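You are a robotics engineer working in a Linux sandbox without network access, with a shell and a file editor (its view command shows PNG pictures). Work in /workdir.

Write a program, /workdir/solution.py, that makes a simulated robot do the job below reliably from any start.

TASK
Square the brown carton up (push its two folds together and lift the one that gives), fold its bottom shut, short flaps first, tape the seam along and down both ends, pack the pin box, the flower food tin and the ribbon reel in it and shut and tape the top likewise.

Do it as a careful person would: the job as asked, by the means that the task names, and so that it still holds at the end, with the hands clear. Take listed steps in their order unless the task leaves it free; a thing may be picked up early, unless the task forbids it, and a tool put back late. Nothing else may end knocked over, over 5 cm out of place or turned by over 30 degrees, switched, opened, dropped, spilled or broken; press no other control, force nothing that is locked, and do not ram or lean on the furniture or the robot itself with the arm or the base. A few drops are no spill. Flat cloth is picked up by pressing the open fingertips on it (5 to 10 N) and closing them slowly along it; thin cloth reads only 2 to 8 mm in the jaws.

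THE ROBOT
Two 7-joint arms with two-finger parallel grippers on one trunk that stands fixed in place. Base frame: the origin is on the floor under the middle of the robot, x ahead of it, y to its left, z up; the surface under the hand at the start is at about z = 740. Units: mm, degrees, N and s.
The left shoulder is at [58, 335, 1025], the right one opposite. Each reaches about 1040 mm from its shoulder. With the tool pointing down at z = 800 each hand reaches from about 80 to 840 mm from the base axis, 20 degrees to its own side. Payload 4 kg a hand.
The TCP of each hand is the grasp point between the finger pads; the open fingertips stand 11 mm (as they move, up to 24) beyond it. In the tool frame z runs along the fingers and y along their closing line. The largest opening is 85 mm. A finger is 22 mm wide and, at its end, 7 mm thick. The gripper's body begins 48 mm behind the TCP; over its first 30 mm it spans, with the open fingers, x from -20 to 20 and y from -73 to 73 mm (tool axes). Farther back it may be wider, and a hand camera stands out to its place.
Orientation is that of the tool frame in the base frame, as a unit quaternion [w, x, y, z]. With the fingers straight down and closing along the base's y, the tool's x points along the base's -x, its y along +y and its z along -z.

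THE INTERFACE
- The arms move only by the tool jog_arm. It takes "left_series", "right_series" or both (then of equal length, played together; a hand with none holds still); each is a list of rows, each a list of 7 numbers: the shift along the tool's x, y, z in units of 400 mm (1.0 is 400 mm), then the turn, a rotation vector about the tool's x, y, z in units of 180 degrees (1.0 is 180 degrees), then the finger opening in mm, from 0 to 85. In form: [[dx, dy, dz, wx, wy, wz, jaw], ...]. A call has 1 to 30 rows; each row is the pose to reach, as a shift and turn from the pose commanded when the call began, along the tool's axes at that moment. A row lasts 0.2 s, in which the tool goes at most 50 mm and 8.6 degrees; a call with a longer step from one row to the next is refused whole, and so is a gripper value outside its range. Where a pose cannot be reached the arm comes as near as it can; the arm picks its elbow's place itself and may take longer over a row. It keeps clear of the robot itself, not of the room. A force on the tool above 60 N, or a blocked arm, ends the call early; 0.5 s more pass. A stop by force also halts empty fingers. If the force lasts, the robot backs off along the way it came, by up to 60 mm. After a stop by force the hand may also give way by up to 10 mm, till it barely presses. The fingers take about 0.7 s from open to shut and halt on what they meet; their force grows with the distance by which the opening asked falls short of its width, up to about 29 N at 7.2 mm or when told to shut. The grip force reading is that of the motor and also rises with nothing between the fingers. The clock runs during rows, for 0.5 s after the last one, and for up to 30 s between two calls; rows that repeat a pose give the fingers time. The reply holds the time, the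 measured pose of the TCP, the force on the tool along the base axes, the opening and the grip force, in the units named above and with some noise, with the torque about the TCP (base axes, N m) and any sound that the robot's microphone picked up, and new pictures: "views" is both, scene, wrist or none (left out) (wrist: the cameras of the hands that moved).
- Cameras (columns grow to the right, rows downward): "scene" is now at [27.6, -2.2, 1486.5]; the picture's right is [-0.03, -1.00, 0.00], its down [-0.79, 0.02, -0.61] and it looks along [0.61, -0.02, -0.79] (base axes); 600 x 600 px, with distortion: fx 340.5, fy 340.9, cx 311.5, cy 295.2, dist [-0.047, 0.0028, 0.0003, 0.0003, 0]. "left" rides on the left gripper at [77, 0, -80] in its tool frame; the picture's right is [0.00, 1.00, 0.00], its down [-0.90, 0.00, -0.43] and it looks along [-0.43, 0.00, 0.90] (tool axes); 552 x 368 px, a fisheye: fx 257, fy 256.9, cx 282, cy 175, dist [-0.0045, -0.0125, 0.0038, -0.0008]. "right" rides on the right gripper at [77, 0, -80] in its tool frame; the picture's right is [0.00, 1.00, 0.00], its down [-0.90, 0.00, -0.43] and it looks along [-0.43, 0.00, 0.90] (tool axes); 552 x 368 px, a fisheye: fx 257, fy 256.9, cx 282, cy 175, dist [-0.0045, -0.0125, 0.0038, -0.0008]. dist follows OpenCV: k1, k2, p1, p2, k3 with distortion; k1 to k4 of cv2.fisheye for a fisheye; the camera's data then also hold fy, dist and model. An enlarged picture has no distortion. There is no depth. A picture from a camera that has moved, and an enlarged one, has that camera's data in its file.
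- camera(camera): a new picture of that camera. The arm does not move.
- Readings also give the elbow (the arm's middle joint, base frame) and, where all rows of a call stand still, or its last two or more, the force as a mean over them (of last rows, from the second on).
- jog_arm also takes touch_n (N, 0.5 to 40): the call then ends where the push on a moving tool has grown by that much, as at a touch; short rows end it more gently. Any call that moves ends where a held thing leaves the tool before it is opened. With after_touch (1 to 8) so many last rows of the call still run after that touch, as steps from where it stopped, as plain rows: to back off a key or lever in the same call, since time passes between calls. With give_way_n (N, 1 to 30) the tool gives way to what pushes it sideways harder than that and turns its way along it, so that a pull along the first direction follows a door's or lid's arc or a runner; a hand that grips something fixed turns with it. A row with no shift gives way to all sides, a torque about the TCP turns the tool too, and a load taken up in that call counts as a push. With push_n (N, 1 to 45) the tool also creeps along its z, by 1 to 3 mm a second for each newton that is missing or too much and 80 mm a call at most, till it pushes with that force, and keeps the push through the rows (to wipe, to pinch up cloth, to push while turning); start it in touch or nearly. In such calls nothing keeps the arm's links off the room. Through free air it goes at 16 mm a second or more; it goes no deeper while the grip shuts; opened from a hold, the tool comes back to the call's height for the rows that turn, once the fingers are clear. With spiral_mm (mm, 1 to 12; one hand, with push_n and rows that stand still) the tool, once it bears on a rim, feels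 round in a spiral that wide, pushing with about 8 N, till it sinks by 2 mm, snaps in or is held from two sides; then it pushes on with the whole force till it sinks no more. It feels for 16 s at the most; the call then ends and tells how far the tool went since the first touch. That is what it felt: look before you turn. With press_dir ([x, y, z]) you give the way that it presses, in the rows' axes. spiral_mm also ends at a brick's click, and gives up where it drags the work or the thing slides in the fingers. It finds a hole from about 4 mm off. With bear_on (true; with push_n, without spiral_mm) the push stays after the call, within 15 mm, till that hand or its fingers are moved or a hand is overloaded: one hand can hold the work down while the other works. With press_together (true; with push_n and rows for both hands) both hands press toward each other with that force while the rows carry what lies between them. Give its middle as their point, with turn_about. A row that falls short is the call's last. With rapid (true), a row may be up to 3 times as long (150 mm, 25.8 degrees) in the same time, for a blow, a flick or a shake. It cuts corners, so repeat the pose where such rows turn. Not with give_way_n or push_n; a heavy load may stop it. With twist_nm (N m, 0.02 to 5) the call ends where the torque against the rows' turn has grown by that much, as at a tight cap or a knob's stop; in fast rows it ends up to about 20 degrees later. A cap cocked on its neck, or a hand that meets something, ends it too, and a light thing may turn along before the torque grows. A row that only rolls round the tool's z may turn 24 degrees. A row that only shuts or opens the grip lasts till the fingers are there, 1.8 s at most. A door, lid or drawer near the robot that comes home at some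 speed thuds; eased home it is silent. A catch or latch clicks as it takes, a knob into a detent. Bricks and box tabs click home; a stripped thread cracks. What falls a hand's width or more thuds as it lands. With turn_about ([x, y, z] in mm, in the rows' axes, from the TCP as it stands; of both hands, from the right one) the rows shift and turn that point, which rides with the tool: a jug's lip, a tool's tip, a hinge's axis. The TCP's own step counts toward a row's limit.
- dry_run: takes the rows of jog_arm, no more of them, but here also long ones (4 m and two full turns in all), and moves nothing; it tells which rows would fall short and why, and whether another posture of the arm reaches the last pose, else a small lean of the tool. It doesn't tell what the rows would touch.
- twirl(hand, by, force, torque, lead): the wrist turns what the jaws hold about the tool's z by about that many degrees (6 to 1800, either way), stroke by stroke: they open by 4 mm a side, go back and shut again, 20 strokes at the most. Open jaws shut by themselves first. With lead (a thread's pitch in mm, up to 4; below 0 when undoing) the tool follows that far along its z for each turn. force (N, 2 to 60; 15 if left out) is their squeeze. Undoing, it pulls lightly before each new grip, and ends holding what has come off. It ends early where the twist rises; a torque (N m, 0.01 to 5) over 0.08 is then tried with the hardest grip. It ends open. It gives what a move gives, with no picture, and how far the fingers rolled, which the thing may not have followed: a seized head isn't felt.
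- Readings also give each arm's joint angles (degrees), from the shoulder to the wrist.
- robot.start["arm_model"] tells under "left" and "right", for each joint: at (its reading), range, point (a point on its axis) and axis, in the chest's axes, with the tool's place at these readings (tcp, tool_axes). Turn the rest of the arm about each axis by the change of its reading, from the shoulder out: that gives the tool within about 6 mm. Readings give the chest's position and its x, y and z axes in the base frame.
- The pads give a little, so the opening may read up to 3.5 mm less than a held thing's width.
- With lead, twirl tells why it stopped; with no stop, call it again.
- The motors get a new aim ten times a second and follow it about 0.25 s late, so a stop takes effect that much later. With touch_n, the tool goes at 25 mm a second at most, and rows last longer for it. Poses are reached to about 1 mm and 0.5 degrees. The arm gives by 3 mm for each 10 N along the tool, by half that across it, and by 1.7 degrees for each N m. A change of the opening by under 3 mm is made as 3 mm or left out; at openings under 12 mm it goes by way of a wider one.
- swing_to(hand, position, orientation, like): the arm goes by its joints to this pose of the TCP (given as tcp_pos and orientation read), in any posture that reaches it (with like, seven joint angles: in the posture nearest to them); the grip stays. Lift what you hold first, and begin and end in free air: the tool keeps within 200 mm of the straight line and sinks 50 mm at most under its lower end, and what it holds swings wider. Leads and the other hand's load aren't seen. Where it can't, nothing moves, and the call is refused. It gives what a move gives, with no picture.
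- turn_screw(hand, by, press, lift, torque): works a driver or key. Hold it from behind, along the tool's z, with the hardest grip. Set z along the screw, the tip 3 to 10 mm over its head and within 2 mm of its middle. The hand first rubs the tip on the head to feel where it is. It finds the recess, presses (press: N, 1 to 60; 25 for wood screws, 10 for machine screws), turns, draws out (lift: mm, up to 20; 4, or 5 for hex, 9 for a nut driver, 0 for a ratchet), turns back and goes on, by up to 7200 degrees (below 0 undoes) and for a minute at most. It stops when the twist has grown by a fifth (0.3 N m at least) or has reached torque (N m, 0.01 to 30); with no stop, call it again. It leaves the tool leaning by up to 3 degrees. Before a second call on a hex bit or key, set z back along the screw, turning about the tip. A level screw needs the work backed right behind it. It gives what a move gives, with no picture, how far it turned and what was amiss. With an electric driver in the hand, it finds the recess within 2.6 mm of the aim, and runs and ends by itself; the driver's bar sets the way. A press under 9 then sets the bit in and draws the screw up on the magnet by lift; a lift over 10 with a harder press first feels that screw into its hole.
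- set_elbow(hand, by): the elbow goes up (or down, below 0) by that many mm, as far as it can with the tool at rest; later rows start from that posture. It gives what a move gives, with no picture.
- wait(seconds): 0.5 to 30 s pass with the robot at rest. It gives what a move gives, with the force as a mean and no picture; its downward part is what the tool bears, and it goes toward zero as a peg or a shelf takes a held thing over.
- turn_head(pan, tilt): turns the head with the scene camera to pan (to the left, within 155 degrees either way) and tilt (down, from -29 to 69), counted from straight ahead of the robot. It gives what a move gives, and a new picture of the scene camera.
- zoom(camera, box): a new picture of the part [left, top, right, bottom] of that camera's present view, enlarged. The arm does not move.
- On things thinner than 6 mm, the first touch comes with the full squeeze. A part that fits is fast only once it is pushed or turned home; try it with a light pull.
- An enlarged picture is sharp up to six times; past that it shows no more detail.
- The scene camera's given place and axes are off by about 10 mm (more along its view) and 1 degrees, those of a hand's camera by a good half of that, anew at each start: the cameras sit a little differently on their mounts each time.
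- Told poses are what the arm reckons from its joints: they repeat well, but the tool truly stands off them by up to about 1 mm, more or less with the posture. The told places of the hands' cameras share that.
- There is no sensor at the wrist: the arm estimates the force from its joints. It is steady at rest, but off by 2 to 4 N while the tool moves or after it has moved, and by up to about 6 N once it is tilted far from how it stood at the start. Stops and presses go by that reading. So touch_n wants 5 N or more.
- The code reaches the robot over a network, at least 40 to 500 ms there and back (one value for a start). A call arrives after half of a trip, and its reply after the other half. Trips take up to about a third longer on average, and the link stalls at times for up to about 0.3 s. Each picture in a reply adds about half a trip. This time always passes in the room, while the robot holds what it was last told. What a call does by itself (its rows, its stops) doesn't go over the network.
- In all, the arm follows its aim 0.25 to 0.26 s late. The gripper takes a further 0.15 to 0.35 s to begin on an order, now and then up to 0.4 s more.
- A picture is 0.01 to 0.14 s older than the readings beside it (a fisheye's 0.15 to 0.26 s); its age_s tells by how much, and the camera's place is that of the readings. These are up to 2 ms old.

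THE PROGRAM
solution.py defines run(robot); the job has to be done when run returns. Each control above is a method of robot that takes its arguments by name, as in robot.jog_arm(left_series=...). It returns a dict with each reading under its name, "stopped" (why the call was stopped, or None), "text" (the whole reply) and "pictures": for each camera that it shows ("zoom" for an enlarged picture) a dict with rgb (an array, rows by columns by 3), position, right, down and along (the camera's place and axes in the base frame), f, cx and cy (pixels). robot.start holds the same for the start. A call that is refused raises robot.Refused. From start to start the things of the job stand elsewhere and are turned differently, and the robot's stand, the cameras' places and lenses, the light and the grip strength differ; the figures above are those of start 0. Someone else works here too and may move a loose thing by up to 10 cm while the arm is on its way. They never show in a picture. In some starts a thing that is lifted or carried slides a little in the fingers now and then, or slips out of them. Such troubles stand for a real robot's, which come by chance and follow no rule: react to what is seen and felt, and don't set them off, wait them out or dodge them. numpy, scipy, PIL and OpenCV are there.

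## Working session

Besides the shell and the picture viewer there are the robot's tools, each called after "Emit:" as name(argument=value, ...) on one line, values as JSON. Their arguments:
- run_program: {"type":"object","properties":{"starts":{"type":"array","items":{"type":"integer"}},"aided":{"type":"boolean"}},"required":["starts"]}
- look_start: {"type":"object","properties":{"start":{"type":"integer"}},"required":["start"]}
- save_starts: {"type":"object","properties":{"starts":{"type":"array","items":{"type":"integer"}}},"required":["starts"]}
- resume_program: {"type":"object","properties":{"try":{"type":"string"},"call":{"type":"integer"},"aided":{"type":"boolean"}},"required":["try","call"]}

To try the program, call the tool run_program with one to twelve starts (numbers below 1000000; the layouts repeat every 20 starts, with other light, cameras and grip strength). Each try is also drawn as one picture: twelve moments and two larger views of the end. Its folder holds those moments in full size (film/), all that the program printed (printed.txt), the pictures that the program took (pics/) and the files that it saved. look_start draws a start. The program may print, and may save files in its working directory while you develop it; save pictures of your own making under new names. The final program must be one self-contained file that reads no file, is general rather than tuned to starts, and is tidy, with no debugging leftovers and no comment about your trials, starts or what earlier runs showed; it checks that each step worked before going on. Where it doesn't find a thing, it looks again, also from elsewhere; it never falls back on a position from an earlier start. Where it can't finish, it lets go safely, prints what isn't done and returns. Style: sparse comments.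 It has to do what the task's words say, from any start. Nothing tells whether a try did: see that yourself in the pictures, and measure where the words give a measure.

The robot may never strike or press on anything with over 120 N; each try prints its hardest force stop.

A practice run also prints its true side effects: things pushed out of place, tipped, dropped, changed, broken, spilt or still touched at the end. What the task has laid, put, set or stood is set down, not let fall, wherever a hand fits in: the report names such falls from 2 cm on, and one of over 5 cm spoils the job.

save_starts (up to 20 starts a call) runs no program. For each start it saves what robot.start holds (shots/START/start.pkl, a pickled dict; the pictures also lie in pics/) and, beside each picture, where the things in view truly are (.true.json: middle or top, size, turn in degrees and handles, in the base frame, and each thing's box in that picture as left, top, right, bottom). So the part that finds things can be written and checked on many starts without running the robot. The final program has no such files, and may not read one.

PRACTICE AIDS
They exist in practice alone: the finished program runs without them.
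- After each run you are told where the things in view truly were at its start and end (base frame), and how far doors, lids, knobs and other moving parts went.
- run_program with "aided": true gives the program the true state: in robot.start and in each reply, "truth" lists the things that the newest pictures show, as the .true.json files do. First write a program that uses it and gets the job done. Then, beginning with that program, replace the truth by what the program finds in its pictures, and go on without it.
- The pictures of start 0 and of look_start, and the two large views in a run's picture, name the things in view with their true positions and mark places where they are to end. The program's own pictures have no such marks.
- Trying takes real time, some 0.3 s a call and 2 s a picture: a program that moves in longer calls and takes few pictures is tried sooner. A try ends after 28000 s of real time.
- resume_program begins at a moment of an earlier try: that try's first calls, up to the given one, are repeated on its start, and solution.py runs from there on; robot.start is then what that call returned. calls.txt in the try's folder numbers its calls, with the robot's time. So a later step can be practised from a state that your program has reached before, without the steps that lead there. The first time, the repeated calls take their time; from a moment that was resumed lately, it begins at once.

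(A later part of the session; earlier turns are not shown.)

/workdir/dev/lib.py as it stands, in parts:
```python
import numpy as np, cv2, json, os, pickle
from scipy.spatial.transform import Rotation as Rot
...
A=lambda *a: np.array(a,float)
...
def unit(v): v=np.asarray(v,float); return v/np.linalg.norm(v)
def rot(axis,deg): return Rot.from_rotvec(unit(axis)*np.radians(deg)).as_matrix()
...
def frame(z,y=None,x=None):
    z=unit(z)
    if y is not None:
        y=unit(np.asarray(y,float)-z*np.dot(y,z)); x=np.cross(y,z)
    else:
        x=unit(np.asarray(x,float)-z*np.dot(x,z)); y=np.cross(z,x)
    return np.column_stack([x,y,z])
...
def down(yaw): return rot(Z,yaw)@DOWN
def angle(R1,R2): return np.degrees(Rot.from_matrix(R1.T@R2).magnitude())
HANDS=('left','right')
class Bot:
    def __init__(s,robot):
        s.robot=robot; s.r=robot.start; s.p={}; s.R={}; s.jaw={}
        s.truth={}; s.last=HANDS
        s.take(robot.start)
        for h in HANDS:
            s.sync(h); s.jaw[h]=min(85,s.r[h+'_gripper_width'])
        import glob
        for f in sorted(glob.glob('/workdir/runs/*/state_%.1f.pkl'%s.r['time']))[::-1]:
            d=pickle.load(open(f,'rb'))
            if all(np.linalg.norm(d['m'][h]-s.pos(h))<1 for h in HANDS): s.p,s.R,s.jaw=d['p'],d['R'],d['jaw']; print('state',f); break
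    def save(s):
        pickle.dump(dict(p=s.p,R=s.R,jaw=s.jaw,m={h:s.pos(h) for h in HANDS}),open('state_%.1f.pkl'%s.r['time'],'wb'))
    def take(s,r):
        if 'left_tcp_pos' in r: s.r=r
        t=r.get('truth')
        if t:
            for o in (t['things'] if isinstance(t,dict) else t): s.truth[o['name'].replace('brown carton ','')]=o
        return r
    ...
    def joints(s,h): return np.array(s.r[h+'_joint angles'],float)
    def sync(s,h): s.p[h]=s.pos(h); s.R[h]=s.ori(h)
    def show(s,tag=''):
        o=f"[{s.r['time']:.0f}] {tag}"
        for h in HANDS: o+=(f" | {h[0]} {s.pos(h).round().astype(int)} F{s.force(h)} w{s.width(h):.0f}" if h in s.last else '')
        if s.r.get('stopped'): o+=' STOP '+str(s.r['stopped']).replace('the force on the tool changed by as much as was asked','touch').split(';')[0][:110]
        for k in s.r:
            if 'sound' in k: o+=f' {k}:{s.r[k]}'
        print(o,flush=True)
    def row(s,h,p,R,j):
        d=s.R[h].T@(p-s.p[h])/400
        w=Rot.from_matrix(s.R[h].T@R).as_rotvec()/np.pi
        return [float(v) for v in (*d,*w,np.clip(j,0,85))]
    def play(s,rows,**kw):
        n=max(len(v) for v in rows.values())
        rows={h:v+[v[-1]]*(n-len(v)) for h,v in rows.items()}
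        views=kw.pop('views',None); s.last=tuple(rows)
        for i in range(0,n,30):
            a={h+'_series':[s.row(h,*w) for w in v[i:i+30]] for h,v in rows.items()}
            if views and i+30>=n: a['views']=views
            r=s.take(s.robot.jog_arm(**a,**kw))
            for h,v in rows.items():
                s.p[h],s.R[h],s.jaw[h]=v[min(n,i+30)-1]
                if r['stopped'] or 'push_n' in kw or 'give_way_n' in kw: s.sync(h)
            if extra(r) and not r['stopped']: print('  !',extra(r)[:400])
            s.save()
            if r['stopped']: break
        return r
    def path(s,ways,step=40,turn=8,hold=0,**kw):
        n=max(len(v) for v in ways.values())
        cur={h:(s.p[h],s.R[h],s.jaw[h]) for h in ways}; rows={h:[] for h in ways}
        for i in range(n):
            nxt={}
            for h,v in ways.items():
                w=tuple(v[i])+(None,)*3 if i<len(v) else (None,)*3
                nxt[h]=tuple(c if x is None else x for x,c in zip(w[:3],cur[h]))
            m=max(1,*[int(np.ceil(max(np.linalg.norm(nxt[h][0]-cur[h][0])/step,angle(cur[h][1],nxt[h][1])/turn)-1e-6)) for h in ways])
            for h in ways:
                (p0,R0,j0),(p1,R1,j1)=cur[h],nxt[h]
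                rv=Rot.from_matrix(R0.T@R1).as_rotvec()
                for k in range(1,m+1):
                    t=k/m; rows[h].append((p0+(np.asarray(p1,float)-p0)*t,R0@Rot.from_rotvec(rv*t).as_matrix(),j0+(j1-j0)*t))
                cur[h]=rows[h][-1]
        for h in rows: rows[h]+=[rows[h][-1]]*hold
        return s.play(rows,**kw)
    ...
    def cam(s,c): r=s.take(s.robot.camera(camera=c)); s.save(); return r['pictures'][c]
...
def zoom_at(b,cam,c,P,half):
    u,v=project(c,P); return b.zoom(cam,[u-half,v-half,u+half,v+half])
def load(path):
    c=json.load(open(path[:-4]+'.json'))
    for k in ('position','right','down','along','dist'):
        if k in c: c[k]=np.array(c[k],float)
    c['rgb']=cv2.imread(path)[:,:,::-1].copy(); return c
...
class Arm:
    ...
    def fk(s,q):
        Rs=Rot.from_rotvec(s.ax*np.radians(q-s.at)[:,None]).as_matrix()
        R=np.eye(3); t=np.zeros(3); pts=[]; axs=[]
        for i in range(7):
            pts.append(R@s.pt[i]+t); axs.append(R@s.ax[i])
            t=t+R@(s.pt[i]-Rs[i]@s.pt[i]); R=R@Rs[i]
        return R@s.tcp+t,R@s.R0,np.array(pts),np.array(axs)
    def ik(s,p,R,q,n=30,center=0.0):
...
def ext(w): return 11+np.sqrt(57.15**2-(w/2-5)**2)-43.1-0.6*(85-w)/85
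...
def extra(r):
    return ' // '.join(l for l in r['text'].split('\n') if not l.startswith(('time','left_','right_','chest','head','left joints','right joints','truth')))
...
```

```bash
cd /workdir; grep -h "!" runs/*/printed.txt | cut -c1-500 | sort | uniq | head; grep -h -i -E "cannot|could not|near as|unreach|joint|limit" runs/*/printed.txt | cut -c1-500 | sort | uniq | head; cat runs/013_start2/solution.py runs/014_start2/solution.py runs/015_start2/solution.py; cat runs/013_start2/printed.txt runs/014_start2/printed.txt runs/015_start2/printed.txt | cut -c1-170
```

```text
['stopped', 'text', 'time', 'left_tcp_pos', 'left_orientation', 'left_contact_force', 'left_moment', 'left_gripper_width', 'left_gripper_force', 'left_joint angles', 'left_elbow', 'right_tcp_pos', 'right_orientation', 'right_contact_force', 'right_moment', 'right_gripper_width', 'right_gripper_force', 'right_joint angles', 'right_elbow', "left joints allow a turn about the tool's z of", "right joints allow a turn about the tool's z of", 'chest position', 'chest axes', 'head pan, tilt', 'pictures
left joints allow a turn about the tool's z of: [50.0, -360.0]
left_joint angles: [-50.1, 22.8, -69.9, 83.3, 21.3, 88.4, 161.2]
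right joints allow a turn about the tool's z of: [360.0, -50.0]
right_joint angles: [-69.8, 15.3, -73.9, 90.2, 14.7, 85.5, 175.4]
import sys,time; sys.path.insert(0,'/workdir/dev')
from lib import *
def run(robot):
    b=Bot(robot); t0=time.time()
    u=rot(Z,-99)@X; C=A(565,-100,740); h=np.cross(Z,u)
    W=70; e=ext(W)
    def lean(s,a): return frame(-Z*np.cos(np.radians(a))+s*u*np.sin(np.radians(a)),x=-s*u)
    def tcp(c,R): return c-R@A(-11,0,e)
    RL=lean(1,8); RR=lean(-1,15); L=C-u*100+Z*3.3; Rr=C+u*240+Z*8
    b.p={'left':tcp(L+u*22,RL),'right':tcp(Rr-u*22+Z*20,RR)}; b.R={'left':RL,'right':RR}; b.jaw={'left':W,'right':W}
    def pose(a):
        d=np.interp(a,[10,20,30,45,90],[22,13,9,6,4])
        t=np.radians(a); la=np.interp(a,[25,75],[8,33]); RL=lean(1,la)
        zl=22*np.sin(np.radians(la))+.7
        return (tcp(C-u*(100-d+np.interp(a,[10,60,90,110],[0,2,4,9]))+Z*zl,RL),RL),(tcp(C+u*(100+140*np.cos(t)+4*np.sin(t)-d)+Z*(3.5+140*np.sin(t)-np.interp(a,[30,75],[0,12])),RR),RR)
    def go(l):
        w=[pose(a) for a in l]
        b.path({'left':[x[0] for x in w],'right':[x[1] for x in w]},hold=2,step=8,turn=3); b.show(str(l[-1]))
    P=C+u*30+Z*70
    go([15,20,25,30]); snap(b,P)
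    go([40,50,60]); snap(b,P)
    go([70,80,90]); snap(b,P)
    b.path({'right':[(pose(a)[1][0]+u*12,) for a in (80,70,60,50)]},step=15,hold=2); snap(b,P,tag='rel')
    a0=b.truth['left wall']['now']; c=b.truth['brown carton']; C=A(*c['centre'][:2],740)
    R=lean(-1,0)
    def top(a,dz): t=np.radians(a); return C+u*(100+140*np.cos(t)-25)+Z*(7.7+140*np.sin(t)+e+dz)
    b.path({'right':[(b.p['right']+u*20,),(top(a0,25)+u*70,R),(top(a0,10),)]})
    b.move('right',top(a0,-1.5),step=4,hold=2); b.show('press')
    b.path({'right':[(top(a,-1.5),) for a in np.arange(a0,88,3)]},hold=2); b.show('88'); snap(b,P)
    b.move('left',b.p['left']-u*110+Z*100,lean(1,20))
    for am in (110,120):
        b.path({'right':[(top(a,-1.5),) for a in np.arange(88,am+1,2)]},hold=2); b.show(str(am)); snap(b,P)
        b.path({'right':[(top(a,-1.5),) for a in np.arange(am,87,-2)]},hold=2); b.show('back')
        b.move('right',top(88,15),hold=2); snap(b,P,tag='rel')
        a0=b.truth['left wall']['now']
        if am==110:
            b.path({'right':[(top(a0,10),),(top(a0,-1.5),)]+[(top(a,-1.5),) for a in np.arange(a0,88,3)]},step=8)
import sys,time; sys.path.insert(0,'/workdir/dev')
from lib import *
def run(robot):
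    b=Bot(robot); t0=time.time()
    u=rot(Z,-99)@X; C=A(565,-101,740); h=np.cross(Z,u)
    def lean(s,a): return frame(-Z*np.cos(np.radians(a))+s*u*np.sin(np.radians(a)),x=-s*u)
    def vee(a,back=0,dz=0):
        t=np.radians(a); r=35
        F=C+u*(100+140*np.cos(t))+Z*(3.8+140*np.sin(t)+dz)
        z=-(u*np.cos(t/2)+Z*np.sin(t/2))
        w=2*(r*np.sin(t/2)+3.9*np.cos(t/2))
        tip=F+z*(r*np.cos(t/2)-3.9*np.sin(t/2)-back)
        return tip-z*ext(w),frame(z,x=h),w
    P=C+u*0+Z*70
    b.path({'right':[(C+u*300+Z*230,),(C+u*300+Z*230,frame(-Z,x=h)),vee(38,50)]}); b.show(); snap(b,P)
    b.path({'right':[vee(38,0)]},step=8); b.show()
    def arc(a0,a1,back=-1.5):
        b.path({'right':[vee(a,back) for a in np.linspace(a0,a1,int(abs(a1-a0)/4)+2)]},hold=2); b.show(str(a1))
    arc(38,90); snap(b,P); b.take(robot.wait(seconds=20)); b.show()
    arc(90,30,0); b.path({'right':[vee(30,30)]}); snap(b,P,tag='rel')
    a0=b.truth['left wall']['now']
    b.path({'right':[vee(a0,30),vee(a0,0)]},step=10)
    arc(a0,90)
    b.move('left',b.p['left']-u*130+Z*180,lean(1,20))
    arc(90,125,-2); snap(b,P); arc(125,55,-1); b.path({'right':[vee(55,30)]}); snap(b,P,tag='rel')
import sys,time; sys.path.insert(0,'/workdir/dev')
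from lib import *
def run(robot):
    b=Bot(robot); t0=time.time()
    u=rot(Z,-99)@X; C=A(566,-102,740); h=np.cross(Z,u)
    def lean(s,a): return frame(-Z*np.cos(np.radians(a))+s*u*np.sin(np.radians(a)),x=-s*u)
    def vee(a,back=0,dz=0):
        t=np.radians(a); r=35
        F=C+u*(100+140*np.cos(t))+Z*(3.8+140*np.sin(t)+dz)
        z=-(u*np.cos(t/2)+Z*np.sin(t/2))
        w=2*(r*np.sin(t/2)+3.9*np.cos(t/2))
        tip=F+z*(r*np.cos(t/2)-3.9*np.sin(t/2)-back)
        return tip-z*ext(w),frame(z,x=h),w
    P=C+u*0+Z*70
    def arc(a0,a1,dz):
        b.path({'right':[vee(a,0,dz) for a in np.linspace(a0,a1,int(abs(a1-a0)/3)+2)]},hold=3); b.show(str(a1))
    for dz in (-4,-6,-8):
        b.path({'right':[vee(90,0,dz)]},hold=3); b.show(dz)
        if b.force('right')[2]>10: break
    b.move('left',b.p['left']-u*130+Z*180,lean(1,20))
    arc(90,105,dz); snap(b,P); arc(105,125,dz+2); snap(b,P)
    for a in (110,100,90,80):
        arc(a+10,a,3); snap(b,P)
    b.path({'right':[vee(80,30)]},step=3); snap(b,P,tag='rel')
[25] 30 | l [584  12 758] F[ 3.5  9.6 -0.3] w71 | r [ 530 -332  828] F[ -2.6 -10.3   2.9] w71
      rw=31 bw=148 lw=31 lbf=0 rbf=0 fbf=0 bbf=0 ltf=0 rtf=0 ftf=0 btf=0 bro:[567.0, -101.0, 742.0] y-98.0 t0 ins:[523.0, -95.0, 814.0] y-98.0 tNone
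[29] 60 | l [585  17 760] F[ 2.1  3.8 -2.3] w71 | r [ 537 -285  874] F[-3.8 -7.3  8.9] w72
      rw=60 bw=120 lw=60 lbf=0 rbf=0 fbf=0 bbf=0 ltf=0 rtf=0 ftf=0 btf=0 bro:[567.0, -100.0, 745.0] y-98.0 t2 ins:[522.0, -96.0, 817.0] y-98.0 tNone
[32] 90 | l [584  19 760] F[ 3.1  1.9 -3.1] w71 | r [ 548 -213  896] F[-3.7 -4.6 19.2] w72
      rw=93 bw=87 lw=93 lbf=0 rbf=0 fbf=0 bbf=0 ltf=0 rtf=0 ftf=0 btf=0 bro:[567.0, -100.0, 747.0] y-98.0 t3 ins:[522.0, -97.0, 819.0] y-98.0 tNone
    rel  rw=56 bw=123 lw=56 lbf=0 rbf=0 fbf=0 bbf=0 ltf=0 rtf=0 ftf=0 btf=0 bro:[566.0, -100.0, 747.0] y-99.0 t3 ins:[521.0, -97.0, 819.0] y-99.0 tNone
[39] press | r [ 542 -250  880] F[-0.3 -1.   2.3] w70
[43] 88 | r [ 553 -183  902] F[-0.1 -2.1  0.3] w70
      rw=38 bw=141 lw=38 lbf=0 rbf=0 fbf=0 bbf=0 ltf=0 rtf=0 ftf=0 btf=0 bro:[565.0, -101.0, 742.0] y-99.0 t0 ins:[521.0, -94.0, 813.0] y-99.0 tNone
[48] 110 | r [ 561 -127  894] F[-0.5 -0.9  0.9] w70
      rw=38 bw=141 lw=38 lbf=0 rbf=0 fbf=0 bbf=0 ltf=0 rtf=0 ftf=0 btf=0 bro:[565.0, -101.0, 742.0] y-99.0 t0 ins:[521.0, -94.0, 813.0] y-99.0 tNone
[52] back | r [ 553 -179  902] F[-0.2  0.1  1.4] w70
    rel  rw=38 bw=141 lw=38 lbf=0 rbf=0 fbf=0 bbf=0 ltf=0 rtf=0 ftf=0 btf=0 bro:[565.0, -101.0, 742.0] y-99.0 t0 ins:[521.0, -94.0, 813.0] y-99.0 tNone
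[67] 120 | r [ 565 -105  883] F[ 1.2 -1.6  0.5] w70
      rw=37 bw=142 lw=37 lbf=0 rbf=0 fbf=0 bbf=0 ltf=0 rtf=0 ftf=0 btf=0 bro:[565.0, -101.0, 742.0] y-99.0 t0 ins:[521.0, -94.0, 813.0] y-99.0 tNone
[72] back | r [ 553 -179  903] F[ 0.3 -0.6  0.3] w70
    rel  rw=37 bw=142 lw=37 lbf=0 rbf=0 fbf=0 bbf=0 ltf=0 rtf=0 ftf=0 btf=0 bro:[565.0, -101.0, 742.0] y-99.0 t0 ins:[521.0, -94.0, 813.0] y-99.0 tNone
state /workdir/runs/013_start2/state_37.5.pkl
[44]  | r [ 527 -348  845] F[-0.6 -0.4  1.9] w30
      rw=38 bw=141 lw=38 lbf=0 rbf=0 fbf=0 bbf=0 ltf=0 rtf=0 ftf=0 bro:[565.0, -101.0, 742.0] y-99.0 t0 ins:[521.0, -94.0, 813.0] y-99.0 tNone
[46]  | r [ 533 -301  828] F[-2.6 -1.1  1.6] w30
[51] 90 | r [ 550 -198  884] F[-2.4 -4.   6.8] w49
      rw=89 bw=90 lw=89 lbf=0 rbf=0 fbf=0 bbf=0 ltf=0 rtf=0 ftf=0 btf=0 bro:[566.0, -102.0, 742.0] y-99.0 t0 ins:[522.0, -95.0, 813.0] y-99.0 tNone
[72]  | r [ 550 -198  882] F[-1.9 -3.   2.4] w56
[77] 30 | r [ 532 -312  812] F[-1.9 -0.5  2.3] w26
    rel  rw=30 bw=149 lw=30 lbf=0 rbf=0 fbf=0 bbf=0 ltf=0 rtf=0 ftf=0 bro:[566.0, -98.0, 742.0] y-99.0 t0 ins:[522.0, -91.0, 813.0] y-99.0 tNone
[85] 90 | r [ 549 -198  882] F[-1.1 -0.8  1.5] w56
[91] 125 | r [ 562 -122  862] F[-0.1 -3.4  2.4] w67
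      rw=55 bw=124 lw=55 lbf=0 rbf=0 fbf=0 bbf=0 ltf=0 rtf=0 ftf=0 btf=0 bro:[586.0, 23.0, 742.0] y-99.0 t0 ins:[541.0, 30.0, 813.0] y-99.0 tNone
[97] 55 | r [ 538 -273  855] F[-1.5  0.2  1.8] w38
    rel  rw=43 bw=137 lw=43 lbf=0 rbf=0 fbf=0 bbf=0 ltf=0 rtf=0 btf=0 bro:[585.0, 23.0, 742.0] y-99.0 t0 ins:[541.0, 30.0, 813.0] y-99.0 tNone
state /workdir/runs/014_start2/state_51.2.pkl
[53] -4 | r [ 550 -200  881] F[-2.6 -1.9  5.7] w56
[55] -6 | r [ 550 -201  880] F[-1.9 -1.7  2.7] w57 STOP stopped in row 3 (right hand): the held thing left the tool
[56] -8 | r [ 551 -199  880] F[-3.9 -3.2 13.1] w58
[62] 105 | r [ 557 -162  879] F[-1.1  1.7 13.4] w56
      rw=107 bw=72 lw=107 lbf=0 rbf=0 fbf=0 bbf=0 ltf=0 rtf=0 ftf=0 btf=0 bro:[567.0, -101.0, 742.0] y-99.0 t0
[66] 125 | r [ 563 -122  858] F[0.1 0.4 3.8] w66
      rw=127 bw=52 lw=127 lbf=0 rbf=0 fbf=0 bbf=0 ltf=0 rtf=0 ftf=0 btf=0 bro:[567.0, -101.0, 742.0] y-99.0 t0
[69] 110 | r [ 558 -154  880] F[-0.5  0.7  2.4] w62
      rw=103 bw=77 lw=103 lbf=0 rbf=0 fbf=0 bbf=0 ltf=0 rtf=0 ftf=0 btf=0 bro:[568.0, -91.0, 742.0] y-99.0 t0 ins:[524.0, -84.0, 813.0] y-99.0 tNone
[72] 100 | r [ 555 -176  884] F[-0.9  1.   0.6] w59
      rw=90 bw=89 lw=90 lbf=0 rbf=0 fbf=0 bbf=0 ltf=0 rtf=0 ftf=0 btf=0 bro:[569.0, -85.0, 742.0] y-99.0 t0 ins:[525.0, -79.0, 813.0] y-99.0 tNone
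[75] 90 | r [ 551 -198  885] F[-0.9  0.3 -0.2] w56
      rw=79 bw=100 lw=79 lbf=0 rbf=0 fbf=0 bbf=0 ltf=0 rtf=0 ftf=0 btf=0 bro:[569.0, -83.0, 742.0] y-99.0 t0 ins:[525.0, -76.0, 813.0] y-99.0 tNone
[78] 80 | r [ 547 -221  882] F[-0.8  0.5  0.4] w53
      rw=73 bw=106 lw=73 lbf=0 rbf=0 fbf=0 bbf=0 ltf=0 rtf=0 ftf=0 btf=0 bro:[569.0, -83.0, 742.0] y-99.0 t0 ins:[525.0, -76.0, 813.0] y-99.0 tNone
    rel  rw=73 bw=106 lw=73 lbf=0 rbf=0 fbf=0 bbf=0 ltf=0 rtf=0 ftf=0 btf=0 bro:[569.0, -83.0, 742.0] y-99.0 t0 ins:[525.0, -76.0, 813.0] y-99.0 tNone
```

```bash
cd /workdir; python - <<'E'
import re
s=open('dev/lib.py').read()
old=s[s.index("    def play(s,rows,**kw):"):s.index("    def path(s,ways")]
new='''    def play(s,rows,**kw):
        n=max(len(v) for v in rows.values())
        rows={h:v+[v[-1]]*(n-len(v)) for h,v in rows.items()}
        views=kw.pop('views',None); s.last=tuple(rows); i=0
        while i<n:
            a={h+'_series':[s.row(h,*w) for w in v[i:i+30]] for h,v in rows.items()}
            if views and i+30>=n: a['views']=views
            r=s.take(s.robot.jog_arm(**a,**kw)); short='short' in extra(r) or 'commanded pose' in extra(r)
            left=r['stopped'] and 'left the tool' in r['stopped']
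            k=min(n,i+(int(re.search(r'row (\\d+)',r['stopped']).group(1)) if left else 30))
            for h,v in rows.items():
                s.p[h],s.R[h],s.jaw[h]=v[k-1]
                if r['stopped'] or short or 'push_n' in kw or 'give_way_n' in kw: s.sync(h)
            if extra(r): print('  !',extra(r)[:400])
            s.save()
            if left:
                rows={h:v[:k]+ramp((s.p[h],s.R[h],v[k-1][2]),v[k-1],2)+v[k:] for h,v in rows.items()}; n+=2
            elif r['stopped'] or short: break
            i=k
        return r
'''
s=s.replace(old,new).replace("import numpy as np, cv2, json, os, pickle","import numpy as np, cv2, json, os, pickle, re")
s=s.replace("HANDS=('left','right')","""HANDS=('left','right')
def ramp(a,b,m):
    rv=Rot.from_matrix(a[1].T@b[1]).as_rotvec()
    return [(a[0]+(b[0]-a[0])*t,a[1]@Rot.from_rotvec(rv*t).as_matrix(),a[2]+(b[2]-a[2])*t) for t in np.arange(1,m+1)/m]
cos=lambda a: np.cos(np.radians(a))
sin=lambda a: np.sin(np.radians(a))""")
s=s.replace("dict(p=s.p,R=s.R,jaw=s.jaw,m=","dict(p=s.p,R=s.R,jaw=s.jaw,S=s.S,m=").replace("s.truth={}; s.last=HANDS","s.truth={}; s.last=HANDS; s.S={}").replace("d['jaw']; print","d['jaw']; s.S=d.get('S',{}); print")
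s+='''
def true_frame(b):
    t=b.truth; h=u=None
    for k in ('right wall','back wall','left wall'):
        if k in t: h=-A(*t[k]['axis'])
    for k,sg in (('front bottom flap',-1),('front top flap',1),('back bottom flap',1),('back top flap',-1)):
        if k in t: u=sg*A(*t[k]['axis']); break
    if h is None or u is None or 'brown carton' not in t: return None
    R=frame(np.cross(u,h),x=u)
    return A(*t['brown carton']['centre'])+R[:,2]*71.5,R
def snap2(b,P,half=110,tag=''):
    b.truth={}
    if not hasattr(b,'sc'): b.sc=b.cam('scene'); b.truth={}
    zoom_at(b,'scene',b.sc,P,half)
    o=''
    for k in ('left wall','left bottom flap','right bottom flap','front bottom flap','back bottom flap','left top flap','right top flap','front top flap','back top flap'):
        if k in b.truth: o+=' '+''.join(w[0] for w in k.split())+'=%d'%b.truth[k]['now']
    f=true_frame(b)
    if f: o+=' O%s u%s h%s'%(f[0].round().astype(int),(f[1][:,0]*100).round().astype(int),(f[1][:,1]*100).round().astype(int))
    print('   ',tag,o,flush=True); return f
'''
open('dev/lib.py','w').write(s)
E
cat > dev/iktest.py <<'E'
import sys; sys.path.insert(0,'dev')
from lib import *
d=pickle.load(open('shots/2/start.pkl','rb'))
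arms={h:Arm(d['arm_model'][h]) for h in HANDS}
def follow(h,poses,q=None,verbose=True):
    a=arms[h]; q=a.at.copy() if q is None else q; p0,R0,_,_=a.fk(q); out=[]
    for p,R in poses:
        m=int(max(np.linalg.norm(p-p0)/30,angle(R0,R)/8))+1; worst=0
        for w in ramp((p0,R0,0),(p,R,0),m):
            q,e=a.ik(w[0],w[1],q,n=6,center=0.05); q,e=a.ik(w[0],w[1],q,n=10); worst=max(worst,e)
        p0,R0=p,R; out.append((q.copy(),worst))
        if verbose: print(h,q.round().astype(int),round(worst,1),a.fk(q)[2][3].round().astype(int),a.fk(q)[2][5].round().astype(int))
    return out
if __name__=='__main__':
    for yaw in (-90,-115,-143):
      u=rot(Z,yaw)@X; f=np.cross(Z,u); G=A(520,-130,880); print(yaw)
      for h,s in (('left',-1),('right',1)):
        ps=[(A(500,-s*250,1000),down(-s*90))]
        for ph in (-60,-15,40):
            e=Z*cos(ph)+f*sin(ph); R=frame(-s*u*cos(40)-e*sin(40),x=e)
            ps.append((G+s*u*103.5-R@A(11,0,ext(60)),R))
        follow(h,ps)
E
python dev/iktest.py
```

```text
-90
left [ -8  24 -27  88  11  71  70] 0.0 [ 223  359 1412] [ 500  250 1309]
left [-13  63 -45 133  21 -56 107] 0.0 [ 421  422 1220] [344 232 981]
left [-24  59 -61 110  11   7  77] 0.0 [ 383  481 1249] [ 468  232 1076]
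left [-15  73 -57  71  -7  65  56] 0.0 [ 445  439 1155] [ 650  232 1035]
right [-18  27 -44  88  19  73  62] 0.0 [ 237 -396 1401] [ 500 -250 1309]
right [-74  84 -71 128  40   0 123] 0.0 [ 167 -734 1075] [ 344 -492  981]
right [-61  68 -73 106  18  38  95] 0.0 [ 237 -676 1186] [ 468 -492 1076]
right [-38  74 -57  67   1  88  66] 0.0 [ 371 -585 1147] [ 650 -492 1035]
-115
left [ -8  24 -27  88  11  71  70] 0.0 [ 223  359 1412] [ 500  250 1309]
left [-32  86 -75 103  23   9 135] 0.0 [ 411  560 1058] [514 273 981]
left [-17  70 -64  76   8  50 101] 0.0 [ 435  452 1171] [ 626  221 1076]
left [ 21  94 -55   2   1 117  64] 116.5 [455 188 998] [743  65 973]
right [-18  27 -44  88  19  73  62] 0.0 [ 237 -396 1401] [ 500 -250 1309]
right [-44  68 -33 145  33 -82 119] 165.1 [ 336 -606 1183] [ 274 -403  951]
right [-66  54 -65 136  25  -5  68] 150.4 [ 191 -640 1278] [ 319 -436 1076]
right [-60  72 -67 102   4  52  53] 0.0 [ 250 -679 1164] [ 485 -514 1035]
-143
left [ -8  24 -27  88  11  71  70] 0.0 [ 223  359 1412] [ 500  250 1309]
left [-13  91 -81  54  12  65 157] 0.0 [ 468  433 1021] [704 228 981]
left [ 22  90 -67   2  19 117 127] 151.5 [ 452  178 1033] [ 738   46 1037]
left [ 59 107 -71   2  43 117 145] 724.7 [275 -12 906] [ 419 -276  815]
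right [-18  27 -44  88  19  73  62] 0.0 [ 237 -396 1401] [ 500 -250 1309]
right [  46   72  -24  145  113  117 -149] 168.8 [ 343  -49 1158] [ 151 -133  924]
right [ -23   32  -43  145  172   59 -135] 261.6 [ 257 -420 1386] [ 282 -292 1100]
right [ -70   67  -68  137  143   -2 -100] 181.4 [ 186 -695 1192] [ 309 -452 1036]
```

```bash
cd /workdir; cat > dev/iktape.py <<'E'
import sys; sys.path.insert(0,'dev')
from iktest import *
def gunpose(roller,s,al,tau,ga=-70):
    a=-Z*cos(al)+s*sin(al); w=np.cross(Z,s); bb=np.cross(a,w)
    return roller+a*(ga-141.5)+bb*(17-50.5),frame(-w*cos(tau)+a*sin(tau),x=a)
for tau in (0,20,40):
  for yaw in (-90,-105,-120,-135,-150,-165):
    o=''
    for cx,cy in ((450,-130),(530,-130),(450,-30),(530,-30)):
      for top in (917,850):
        s=rot(Z,yaw)@X; C=A(cx,cy,top)
        ps=[(A(500,-450,1000),down(-90)),(A(500,-450,1000),down(-180))]
        ps+=[gunpose(C+s*x+Z*z,s,al,tau) for x,z,al in ((0,60,-20),(-125,30,20),(-116,-55,35),(-116,12,20),(0,12,-20),(116,12,-50),(116,-75,-65))]
        r=follow('right',ps,verbose=False)
        o+=' '+''.join('.' if e<2 else 'x' for q,e in r[3:])
      o+=' |'
    print(tau,yaw,o,flush=True)
E
time python dev/iktape.py
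```

```text
0 -90  xxxxxx xxxxxx | xxxxxx xxxxxx | xxxxxx xxxxxx | xxxxxx xxxxxx |
0 -105  xxxxxx xxxxxx | xxxxxx xxxxxx | xxxxxx xxxxxx | xxxxxx xxxxxx |
0 -120  xxxxxx xxxxxx | xxxxxx xxxxxx | xxxxxx xxxx.. | xxxxxx xxxxxx |
0 -135  xxxx.. xxxx.. | xxxxxx xxxx.. | xxxx.. xxxx.. | xxxx.. xxxx.. |
0 -150  xxx... xxx... | xxxx.. xxxx.. | xxx... xxx... | xxxx.. xxxx.. |
0 -165  ...... ...... | xxxx.. xxxx.. | .....x ....xx | xxxx.. xxxx.. |
20 -90  xxxxxx xxxxxx | xxxxxx xxxxxx | xxxxxx xxxxxx | xxxxxx xxxxxx |
20 -105  xxxxxx xxxxxx | xxxxxx xxxxxx | xxxxxx xxxxxx | xxxxxx xxxxxx |
20 -120  xxxxxx xxxx.. | xxxxxx xxxxxx | xxxx.. xxxx.. | xxxxxx xxxxxx |
20 -135  xxxx.. xxxx.. | xxxx.. xxxx.. | xxxx.. xxxx.. | xxxx.. xxxx.. |
20 -150  xxxx.. xxxx.. | xxxx.. xxxx.. | xxxx.. xxxx.. | xxxx.. xxxx.. |
20 -165  xxx..x .xx.xx | xxxx.. xxxx.. | xxx.xx xxx.xx | xxxx.x xxxx.x |
40 -90  xxxxxx xxxxxx | xxxxxx xxxxxx | xxxxxx xxxxxx | xxxxxx xxxxxx |
40 -105  xxxxxx xxxx.. | xxxxxx xxxxxx | xxxx.. xxxx.. | xxxxxx xxxxx. |
40 -120  xxxx.. xxxx.. | xxxx.. xxxx.. | xxxx.. xxxx.. | xxxx.. xxxx.. |
40 -135  xxxx.. xxxx.. | xxxx.. xxxx.. | xxxx.. xxxx.. | xxxx.. xxxx.. |
40 -150  xxxx.. xxxx.. | xxxx.. xxxx.. | xxxx.x xxxxxx | xxxx.x xxxx.x |
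40 -165  xxxx.x xxx.xx | xxxx.x xxxxxx | xxxxxx xxx.xx | xxxx.x xxxxxx |
real	0m31.724s
user	0m31.831s
sys	0m0.076s
```

```bash
cd /workdir; cat > dev/geo.py <<'E'
import sys; sys.path.insert(0,'dev')
from lib import *
SH={'left':A(58,335,1025),'right':A(58,-335,1025)}
def geo(h,p,R):
    W=p-R[:,2]*310; d=W-SH[h]; D=np.linalg.norm(d)
    if D>735 or D<242: return D,999,W
    n=d/D; a=(421**2-314**2+D*D)/(2*D); r=np.sqrt(421**2-a*a)
    up=unit(Z-n*n[2]); side=np.cross(n,up); best=999
    for sw in range(-80,81,10):
        E=SH[h]+n*a+r*(up*cos(sw)+side*sin(sw))
        best=min(best,np.degrees(np.arccos(unit(W-E)@R[:,2])))
    return D,best,W
def gunpose(roller,s,al,tau,ga=-70):
    a=-Z*cos(al)+s*sin(al); w=np.cross(Z,s); bb=np.cross(a,w)
    return roller+a*(ga-141.5)+bb*(17-50.5),frame(-w*cos(tau)+a*sin(tau),x=a)
if __name__=='__main__':
 for tau in (0,20,40):
  for yaw in (-120,-135,-150,-165,-180,150,135,120,105,90):
    o=''
    for cx,cy in ((520,-130),(520,-30)):
        s=rot(Z,yaw)@X; C=A(cx,cy,880)
        for x,z,al in ((-116,-55,35),(-116,-55,0),(0,12,-20),(116,-75,-55)):
            D,be,W=geo('right',*gunpose(C+s*x+Z*z,s,al,tau)); o+=' %3d/%3d'%(D,be)
        o+=' %s |'%W.round().astype(int)
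    print(tau,yaw,o,flush=True)
E
python dev/geo.py
```

```text
0 -120  908/999 825/999 714/133 627/128 [ 653 -519  954] | 943/999 852/999 723/129 605/116 [ 653 -419  954] |
0 -135  886/999 792/999 658/108 536/104 [ 548 -540  954] | 911/999 809/999 659/ 99 506/ 90 [ 548 -440  954] |
0 -150  850/999 746/999 592/ 86 437/ 80 [ 441 -533  954] | 864/999 754/999 586/ 75 401/ 62 [ 441 -433  954] |
0 -165  799/999 688/ 86 519/ 63 333/ 52 [ 339 -499  954] | 802/999 688/ 77 508/ 51 297/ 30 [ 339 -399  954] |
0 -180  735/999 620/ 62 440/ 40 230/999 [ 250 -440  954] | 728/ 81 611/ 51 428/ 25 204/999 [ 250 -340  954] |
0 150  572/ 35 457/ 17 285/ 19 124/999 [ 131 -263  954] | 546/ 22 438/  8 288/ 38 199/999 [ 131 -163  954] |
0 135  477/ 14 368/ 14 227/999 197/999 [ 110 -158  954] | 444/ 13 349/ 31 254/ 70 290/ 56 [110 -58 954] |
0 120  374/ 20 280/ 44 207/999 298/ 41 [117 -51 954] | 338/ 39 269/ 66 265/ 69 394/ 25 [117  49 954] |
0 105  269/ 49 202/999 236/999 402/ 16 [151  51 954] | 237/999 217/999 314/ 37 499/ 14 [151 151 954] |
0 90  169/999 162/999 299/ 27 503/ 19 [210 140 954] | 163/999 217/999 385/  7 599/ 34 [210 240 954] |
20 -120  942/999 819/999 698/123 591/112 [ 594 -585 1015] | 982/999 848/999 704/117 556/ 98 [ 594 -485 1015] |
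20 -135  927/999 789/999 640/100 486/ 88 [ 474 -588 1015] | 957/999 808/999 639/ 91 443/ 72 [ 474 -488 1015] |
20 -150  898/999 746/999 575/ 79 374/ 63 [ 357 -561 1015] | 916/999 757/999 569/ 68 324/ 42 [ 357 -461 1015] |
20 -165  852/999 692/ 87 504/ 58 256/ 33 [ 251 -504 1015] | 859/999 694/ 80 495/ 45 204/999 [ 251 -404 1015] |
20 -180  793/999 628/ 64 432/ 36 136/999 [ 163 -421 1015] | 788/999 622/ 54 423/ 22 106/999 [ 163 -321 1015] |
20 150  635/ 56 476/ 21 305/ 11 131/999 [  65 -204 1015] | 609/ 43 461/  8 319/ 22 231/999 [  65 -104 1015] |
20 135  539/ 32 395/  1 273/ 28 251/ 34 [  62  -84 1015] | 505/ 17 380/ 15 308/ 31 351/ 17 [  62   16 1015] |
20 120  435/  9 315/ 24 276/ 31 369/  3 [  89   33 1015] | 394/  8 309/ 36 334/ 22 469/ 11 [  89  133 1015] |
20 105  325/ 16 249/ 44 314/ 17 482/ 21 [ 146  139 1015] | 281/ 39 263/ 46 386/  5 581/ 38 [ 146  239 1015] |
20 90  212/999 214/999 374/  4 587/ 45 [ 229  227 1015] | 176/999 259/ 31 454/ 19 683/ 66 [ 229  327 1015] |
40 -120  959/999 801/999 667/110 537/ 93 [ 509 -624 1068] | 1006/999 833/999 674/104 490/ 78 [ 509 -524 1068] |
40 -135  955/999 778/999 614/ 91 423/ 70 [ 382 -604 1068] | 992/999 802/999 615/ 83 367/ 52 [ 382 -504 1068] |
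40 -150  935/999 744/999 556/ 73 302/ 45 [ 264 -552 1068] | 960/999 761/999 555/ 64 240/999 [ 264 -452 1068] |
40 -165  900/999 700/ 91 497/ 55 177/999 [ 163 -472 1068] | 913/999 709/ 87 497/ 46 119/999 [ 163 -372 1068] |
40 -180  849/999 647/ 71 442/ 39  61/999 [  87 -367 1068] | 851/999 650/ 64 446/ 29  85/999 [  87 -267 1068] |
40 150  707/ 86 523/ 37 367/ 13 222/999 [  26 -119 1068] | 687/ 73 518/ 28 394/  8 320/  9 [  26  -19 1068] |
40 135  618/ 59 457/ 21 360/  7 346/  6 [  46    8 1068] | 588/ 47 453/ 13 403/  9 445/ 19 [  46  108 1068] |
40 120  520/ 38 394/  8 378/ 11 465/ 29 [  98  126 1068] | 482/ 24 396/  4 435/ 17 564/ 44 [  98  226 1068] |
40 105  415/ 17 343/  1 416/ 21 576/ 52 [ 178  227 1068] | 371/  1 357/  4 483/ 31 674/ 72 [ 178  327 1068] |
40 90  307/  3 312/  1 467/ 35 677/ 78 [ 283  303 1068] | 263/ 21 344/  6 540/ 47 772/999 [ 283  403 1068] |
```

```bash
cd /workdir; cat > solution.py <<'E'
import sys,time; sys.path.insert(0,'/workdir/dev')
from lib import *
SIDE={'left':-1,'right':1}
def run(robot):
    b=Bot(robot)
    O,R0=snap2(b,A(567,-107,810)); u,h,d=R0.T
    W=60; B=40
    e=d*cos(55)-h*sin(55)
    loc={k:R0.T@frame(-s*u*cos(B)-e*sin(B),x=e) for k,s in SIDE.items()}
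    g=A(0,0,25)
    def hands(G,R,gap):
        return {k:(G+R[:,0]*s*(103.7+gap)-R@loc[k]@A(11,0,ext(W)),R@loc[k],W) for k,s in SIDE.items()}
    def go(l,**kw): b.path({k:[w[k] for w in l] for k in SIDE},**kw)
    G=O+R0@g
    b.path({k:[(A(b.p[k][0],b.p[k][1],1000),down(-s*180)),(A(500,G[1]-s*250,1000),down(-s*90))] for k,s in SIDE.items()},turn=8); b.show()
    print(b.joints('left'),b.joints('right'))
    go([hands(G+Z*80,R0,50),hands(G,R0,25)]); b.show()
    go([hands(G,R0,-4.5)],step=6,hold=2); b.show(); snap2(b,O)
    Rf=frame(Z,x=-Y); Gm=A(520,-130,740+175)
    go([hands(G+Z*40,R0,-4.5)],step=15); b.show();  snap2(b,O)
    go([hands(Gm,rot(-Y,-a)@Rf,-4.5) for a in (0,30,60,90)],step=20,turn=6); b.show(); snap2(b,Gm,130)
    R1=rot(-Y,-90)@Rf
    go([hands(A(520,-130,740+122+10),R1,-4.5)],step=15); go([hands(A(520,-130,740+122),R1,-4.5)],step=4,hold=2); b.show(); snap2(b,A(500,-130,860),130)
    print(b.joints('left'),b.joints('right'))
    go([hands(A(520,-130,740+122),R1,10)],step=4); go([hands(A(520,-130,740+122),R1,60)]); b.show(); snap2(b,A(500,-130,860),130)
E
```

```text
(no output)
```

Emit:
resume_program(try="016_start2", call=43, aided=true)

```text
start 2: the program ran to its end; ended at 118 s after 16 calls; force stops 0; side effects: none; picture: runs/017_start2/film.png
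truly, at the start (base frame, mm): brown carton middle [565.0, -100.0, 742.0], turned -99.0 degrees; pin box middle [639.0, 122.0, 754.0], turned 135.0 degrees; brown carton inside top [521.0, -94.0, 813.0], turned -99.0 degrees; flower food tin middle [490.0, 107.0, 760.0], turned -126.0 degrees; ribbon reel middle [401.0, 127.0, 755.0], turned 130.0 degrees; brown carton left bottom flap middle [488.0, -58.0, 748.0], turned to 0.0 degrees (shut 90.0, open 0.0); brown carton back bottom flap middle [459.0, -226.0, 751.0], turned to 0.0 degrees (shut 90.0, open 0.0); brown carton back wall middle [544.0, -239.0, 751.0], turned to 178.0 degrees (shut 90.0, open 0.0); brown carton left wall middle [570.0, -70.0, 748.0], turned to 2.0 degrees (shut 90.0, open 0.0); brown carton front bottom flap middle [480.0, -87.0, 742.0], turned to 0.0 degrees (shut 90.0, open 0.0); brown carton back top flap middle [630.0, -251.0, 751.0], turned to 0.0 degrees (shut 90.0, open 0.0); brown carton left top flap middle [651.0, -83.0, 748.0], turned to 0.0 degrees (shut 90.0, open 0.0); red tape gun middle [536.0, -480.0, 769.0], turned 8.0 degrees; brown carton front top flap middle [650.0, -113.0, 742.0], turned to 0.0 degrees (shut 90.0, open 0.0); carton leaflet middle [836.0, -218.0, 873.0], turned -86.0 degrees
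truly, at the end (base frame, mm): brown carton middle [423.0, -129.0, 861.0], turned -89.0 degrees; pin box middle [639.0, 122.0, 754.0], turned 135.0 degrees; brown carton inside top [495.0, -127.0, 906.0], turned -89.0 degrees; flower food tin middle [490.0, 107.0, 760.0], turned -126.0 degrees; ribbon reel middle [401.0, 127.0, 755.0], turned 130.0 degrees; brown carton right wall middle [497.0, -231.0, 861.0], turned to 88.3 degrees (shut 90.0, open 0.0); brown carton left wall middle [493.0, -27.0, 861.0], turned to 88.3 degrees (shut 90.0, open 0.0); brown carton left bottom flap middle [493.0, -27.0, 944.0], turned to 0.0 degrees (shut 90.0, open 0.0); brown carton right bottom flap middle [497.0, -231.0, 944.0], turned to -0.0 degrees (shut 90.0, open 0.0); brown carton right top flap middle [497.0, -231.0, 779.0], turned to -0.0 degrees (shut 90.0, open 0.0); brown carton left top flap middle [493.0, -27.0, 779.0], turned to 0.0 degrees (shut 90.0, open 0.0); red tape gun middle [536.0, -480.0, 769.0], turned 8.0 degrees; brown carton back wall middle [567.0, -130.0, 861.0], turned to 91.7 degrees (shut 90.0, open 0.0); brown carton back bottom flap middle [567.0, -130.0, 948.0], turned to 0.0 degrees (shut 90.0, open 0.0); brown carton back top flap middle [567.0, -130.0, 775.0], turned to 0.0 degrees (shut 90.0, open 0.0); brown carton front bottom flap middle [423.0, -129.0, 948.0], turned to 0.1 degrees (shut 90.0, open 0.0)
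truly, parts that move: brown carton left bottom flap turns from 90 (shut) to 0 (open) degrees: 0 at the start, 0 to 0 on the way, 0 at the end; brown carton back bottom flap turns from 90 (shut) to 0 (open) degrees: 0 at the start, 0 to 0 on the way, 0 at the end; brown carton back wall turns from 90 (shut) to 0 (open) degrees: 178 at the start, 45 to 178 on the way, 91.7 at the end; brown carton left wall turns from 90 (shut) to 0 (open) degrees: 2 at the start, 2 to 135 on the way, 88.3 at the end; brown carton front bottom flap turns from 90 (shut) to 0 (open) degrees: 0 at the start, 0 to 0.1 on the way, 0.1 at the end; brown carton back top flap turns from 90 (shut) to 0 (open) degrees: 0 at the start, 0 to 0 on the way, 0 at the end; brown carton left top flap turns from 90 (shut) to 0 (open) degrees: 0 at the start, 0 to 0 on the way, 0 at the end; brown carton front top flap turns from 90 (shut) to 0 (open) degrees: 0 at the start, 0 to 0.3 on the way, 0.3 at the end
      lw=89 lbf=0 rbf=0 fbf=0 bbf=0 ltf=0 rtf=0 ftf=0 btf=0 O[ 567 -107  814] u[-14 -99   0] h[ 99 -14   0]
[98]  | l [ 500  144 1002] F[0.4 0.1 1. ] w70 | r [ 500 -357 1000] F[-0.5 -1.9  1.5] w55
[  5.5  27.6 -27.2  81.9  12.8  73.5  56.2] [-30.5  25.5 -40.2  89.   17.3  71.9  77.4]
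[102]  | l [585  43 841] F[ 2.9 -3.5 -2.6] w59 | r [ 543 -255  840] F[-3.   0.   1.6] w61
[104]  | l [582  17 842] F[ 3.4  3.7 -1.7] w60 | r [ 548 -230  840] F[-2.7 -5.9  2.1] w61
      lw=90 lbf=0 rbf=0 fbf=0 bbf=0 ltf=0 rtf=0 ftf=0 btf=0 O[ 568 -107  814] u[-15 -99   0] h[ 99 -15   0]
[106]  | l [582  18 881] F[ 2.6  3.3 -3.8] w60 | r [ 547 -229  880] F[-2.8 -7.3  0.3] w61
      lw=89 lbf=0 rbf=0 fbf=0 bbf=0 ltf=0 rtf=0 ftf=0 btf=0 O[ 568 -107  852] u[-15 -99   0] h[ 99 -15   0]
[111]  | l [523  -5 919] F[ 0.7  3.7 -3. ] w60 | r [ 523 -255  918] F[ 0.  -6.5  0.5] w60
      lw=88 lbf=0 rbf=0 fbf=0 bbf=0 ltf=0 rtf=0 ftf=0 btf=0 O[ 495 -128  915] u[   2 -100   -1] h[   1    1 -100]
[114]  | l [523  -5 866] F[ 0.   5.6 -1.8] w60 | r [ 524 -255  865] F[ 1.9 -8.5  4.8] w60
      lw=88 lbf=0 rbf=0 fbf=0 bbf=0 ltf=0 rtf=0 ftf=0 btf=0 O[ 495 -128  862] u[   2 -100    0] h[   0    0 -100]
[-10.   66.1 -41.2  74.3 -21.9  62.6  72.1] [-35.9  68.6 -45.   70.7  -7.6  82.8  78.4]
[117]  | l [522  56 867] F[ 0.4 -3.3 -3.5] w59 | r [ 522 -315  865] F[-0.6  0.2  2.4] w59
      lw=88 lbf=0 rbf=0 fbf=0 bbf=0 ltf=0 rtf=0 btf=0 O[ 494 -128  861] u[   2 -100    0] h[   0    0 -100]
```

```bash
cd /workdir; tail -2 runs/017_start2/calls.txt; cat > solution.py <<'E'
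import sys,time; sys.path.insert(0,'/workdir/dev')
from lib import *
SIDE={'left':-1,'right':1}
def run(robot):
    b=Bot(robot); P=A(500,-130,880)
    O,R0=snap2(b,P,130); u,h,d=R0.T
    def pose(s,g,off=0,lam=20):
        f=Z*cos(g)-s*u*sin(g); n=s*u*cos(g)+Z*sin(g); r=np.interp(g,[90,135],[45,38])
        R=frame(-Z*cos(lam)-s*u*sin(lam),x=s*u)
        return O+s*u*100+Z*47+f*r+n*(3.5+off+11*abs(cos(g+lam)))-R[:,2]*ext(0),R,0
    def go(l,**kw): b.path({k:[pose(s,*w) for w in l] for k,s in SIDE.items()},**kw)
    b.path({k:[(b.p[k]+Z*100+s*u*30,),(b.p[k]+Z*130+s*u*50,down(-s*90),0),(b.p[k]+Z*130+s*u*50,down(-s*180)),(b.p[k]+Z*130+s*u*50,down(-s*270))] for k,s in SIDE.items()})
    go([(0,25)]); b.show()
    go([(g,) for g in range(0,46,5)],step=6,hold=2); b.show(45); snap2(b,P,130)
    go([(g,) for g in range(45,-1,-5)],step=6,hold=2); b.show(0); snap2(b,P,130)
    go([(g,) for g in range(0,91,5)],step=6,hold=2); b.show(90); snap2(b,P,130)
    go([(g,) for g in range(90,20,-5)],step=6,hold=2); b.show(20); snap2(b,P,130)
    go([(g,) for g in range(20,121,5)],step=6,hold=2); b.show(120); snap2(b,P,130)
    go([(g,) for g in range(120,136,5)],step=6,hold=2); b.show(135); snap2(b,P,130)
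    go([(g,) for g in range(135,40,-5)],step=6,hold=2); b.show(40)
    b.path({k:[(b.p[k]+Z*70+s*u*70,)] for k,s in SIDE.items()}); snap2(b,P,130)
E
```

```text
58 117.3 s jog_arm
59 117.6 s zoom
```

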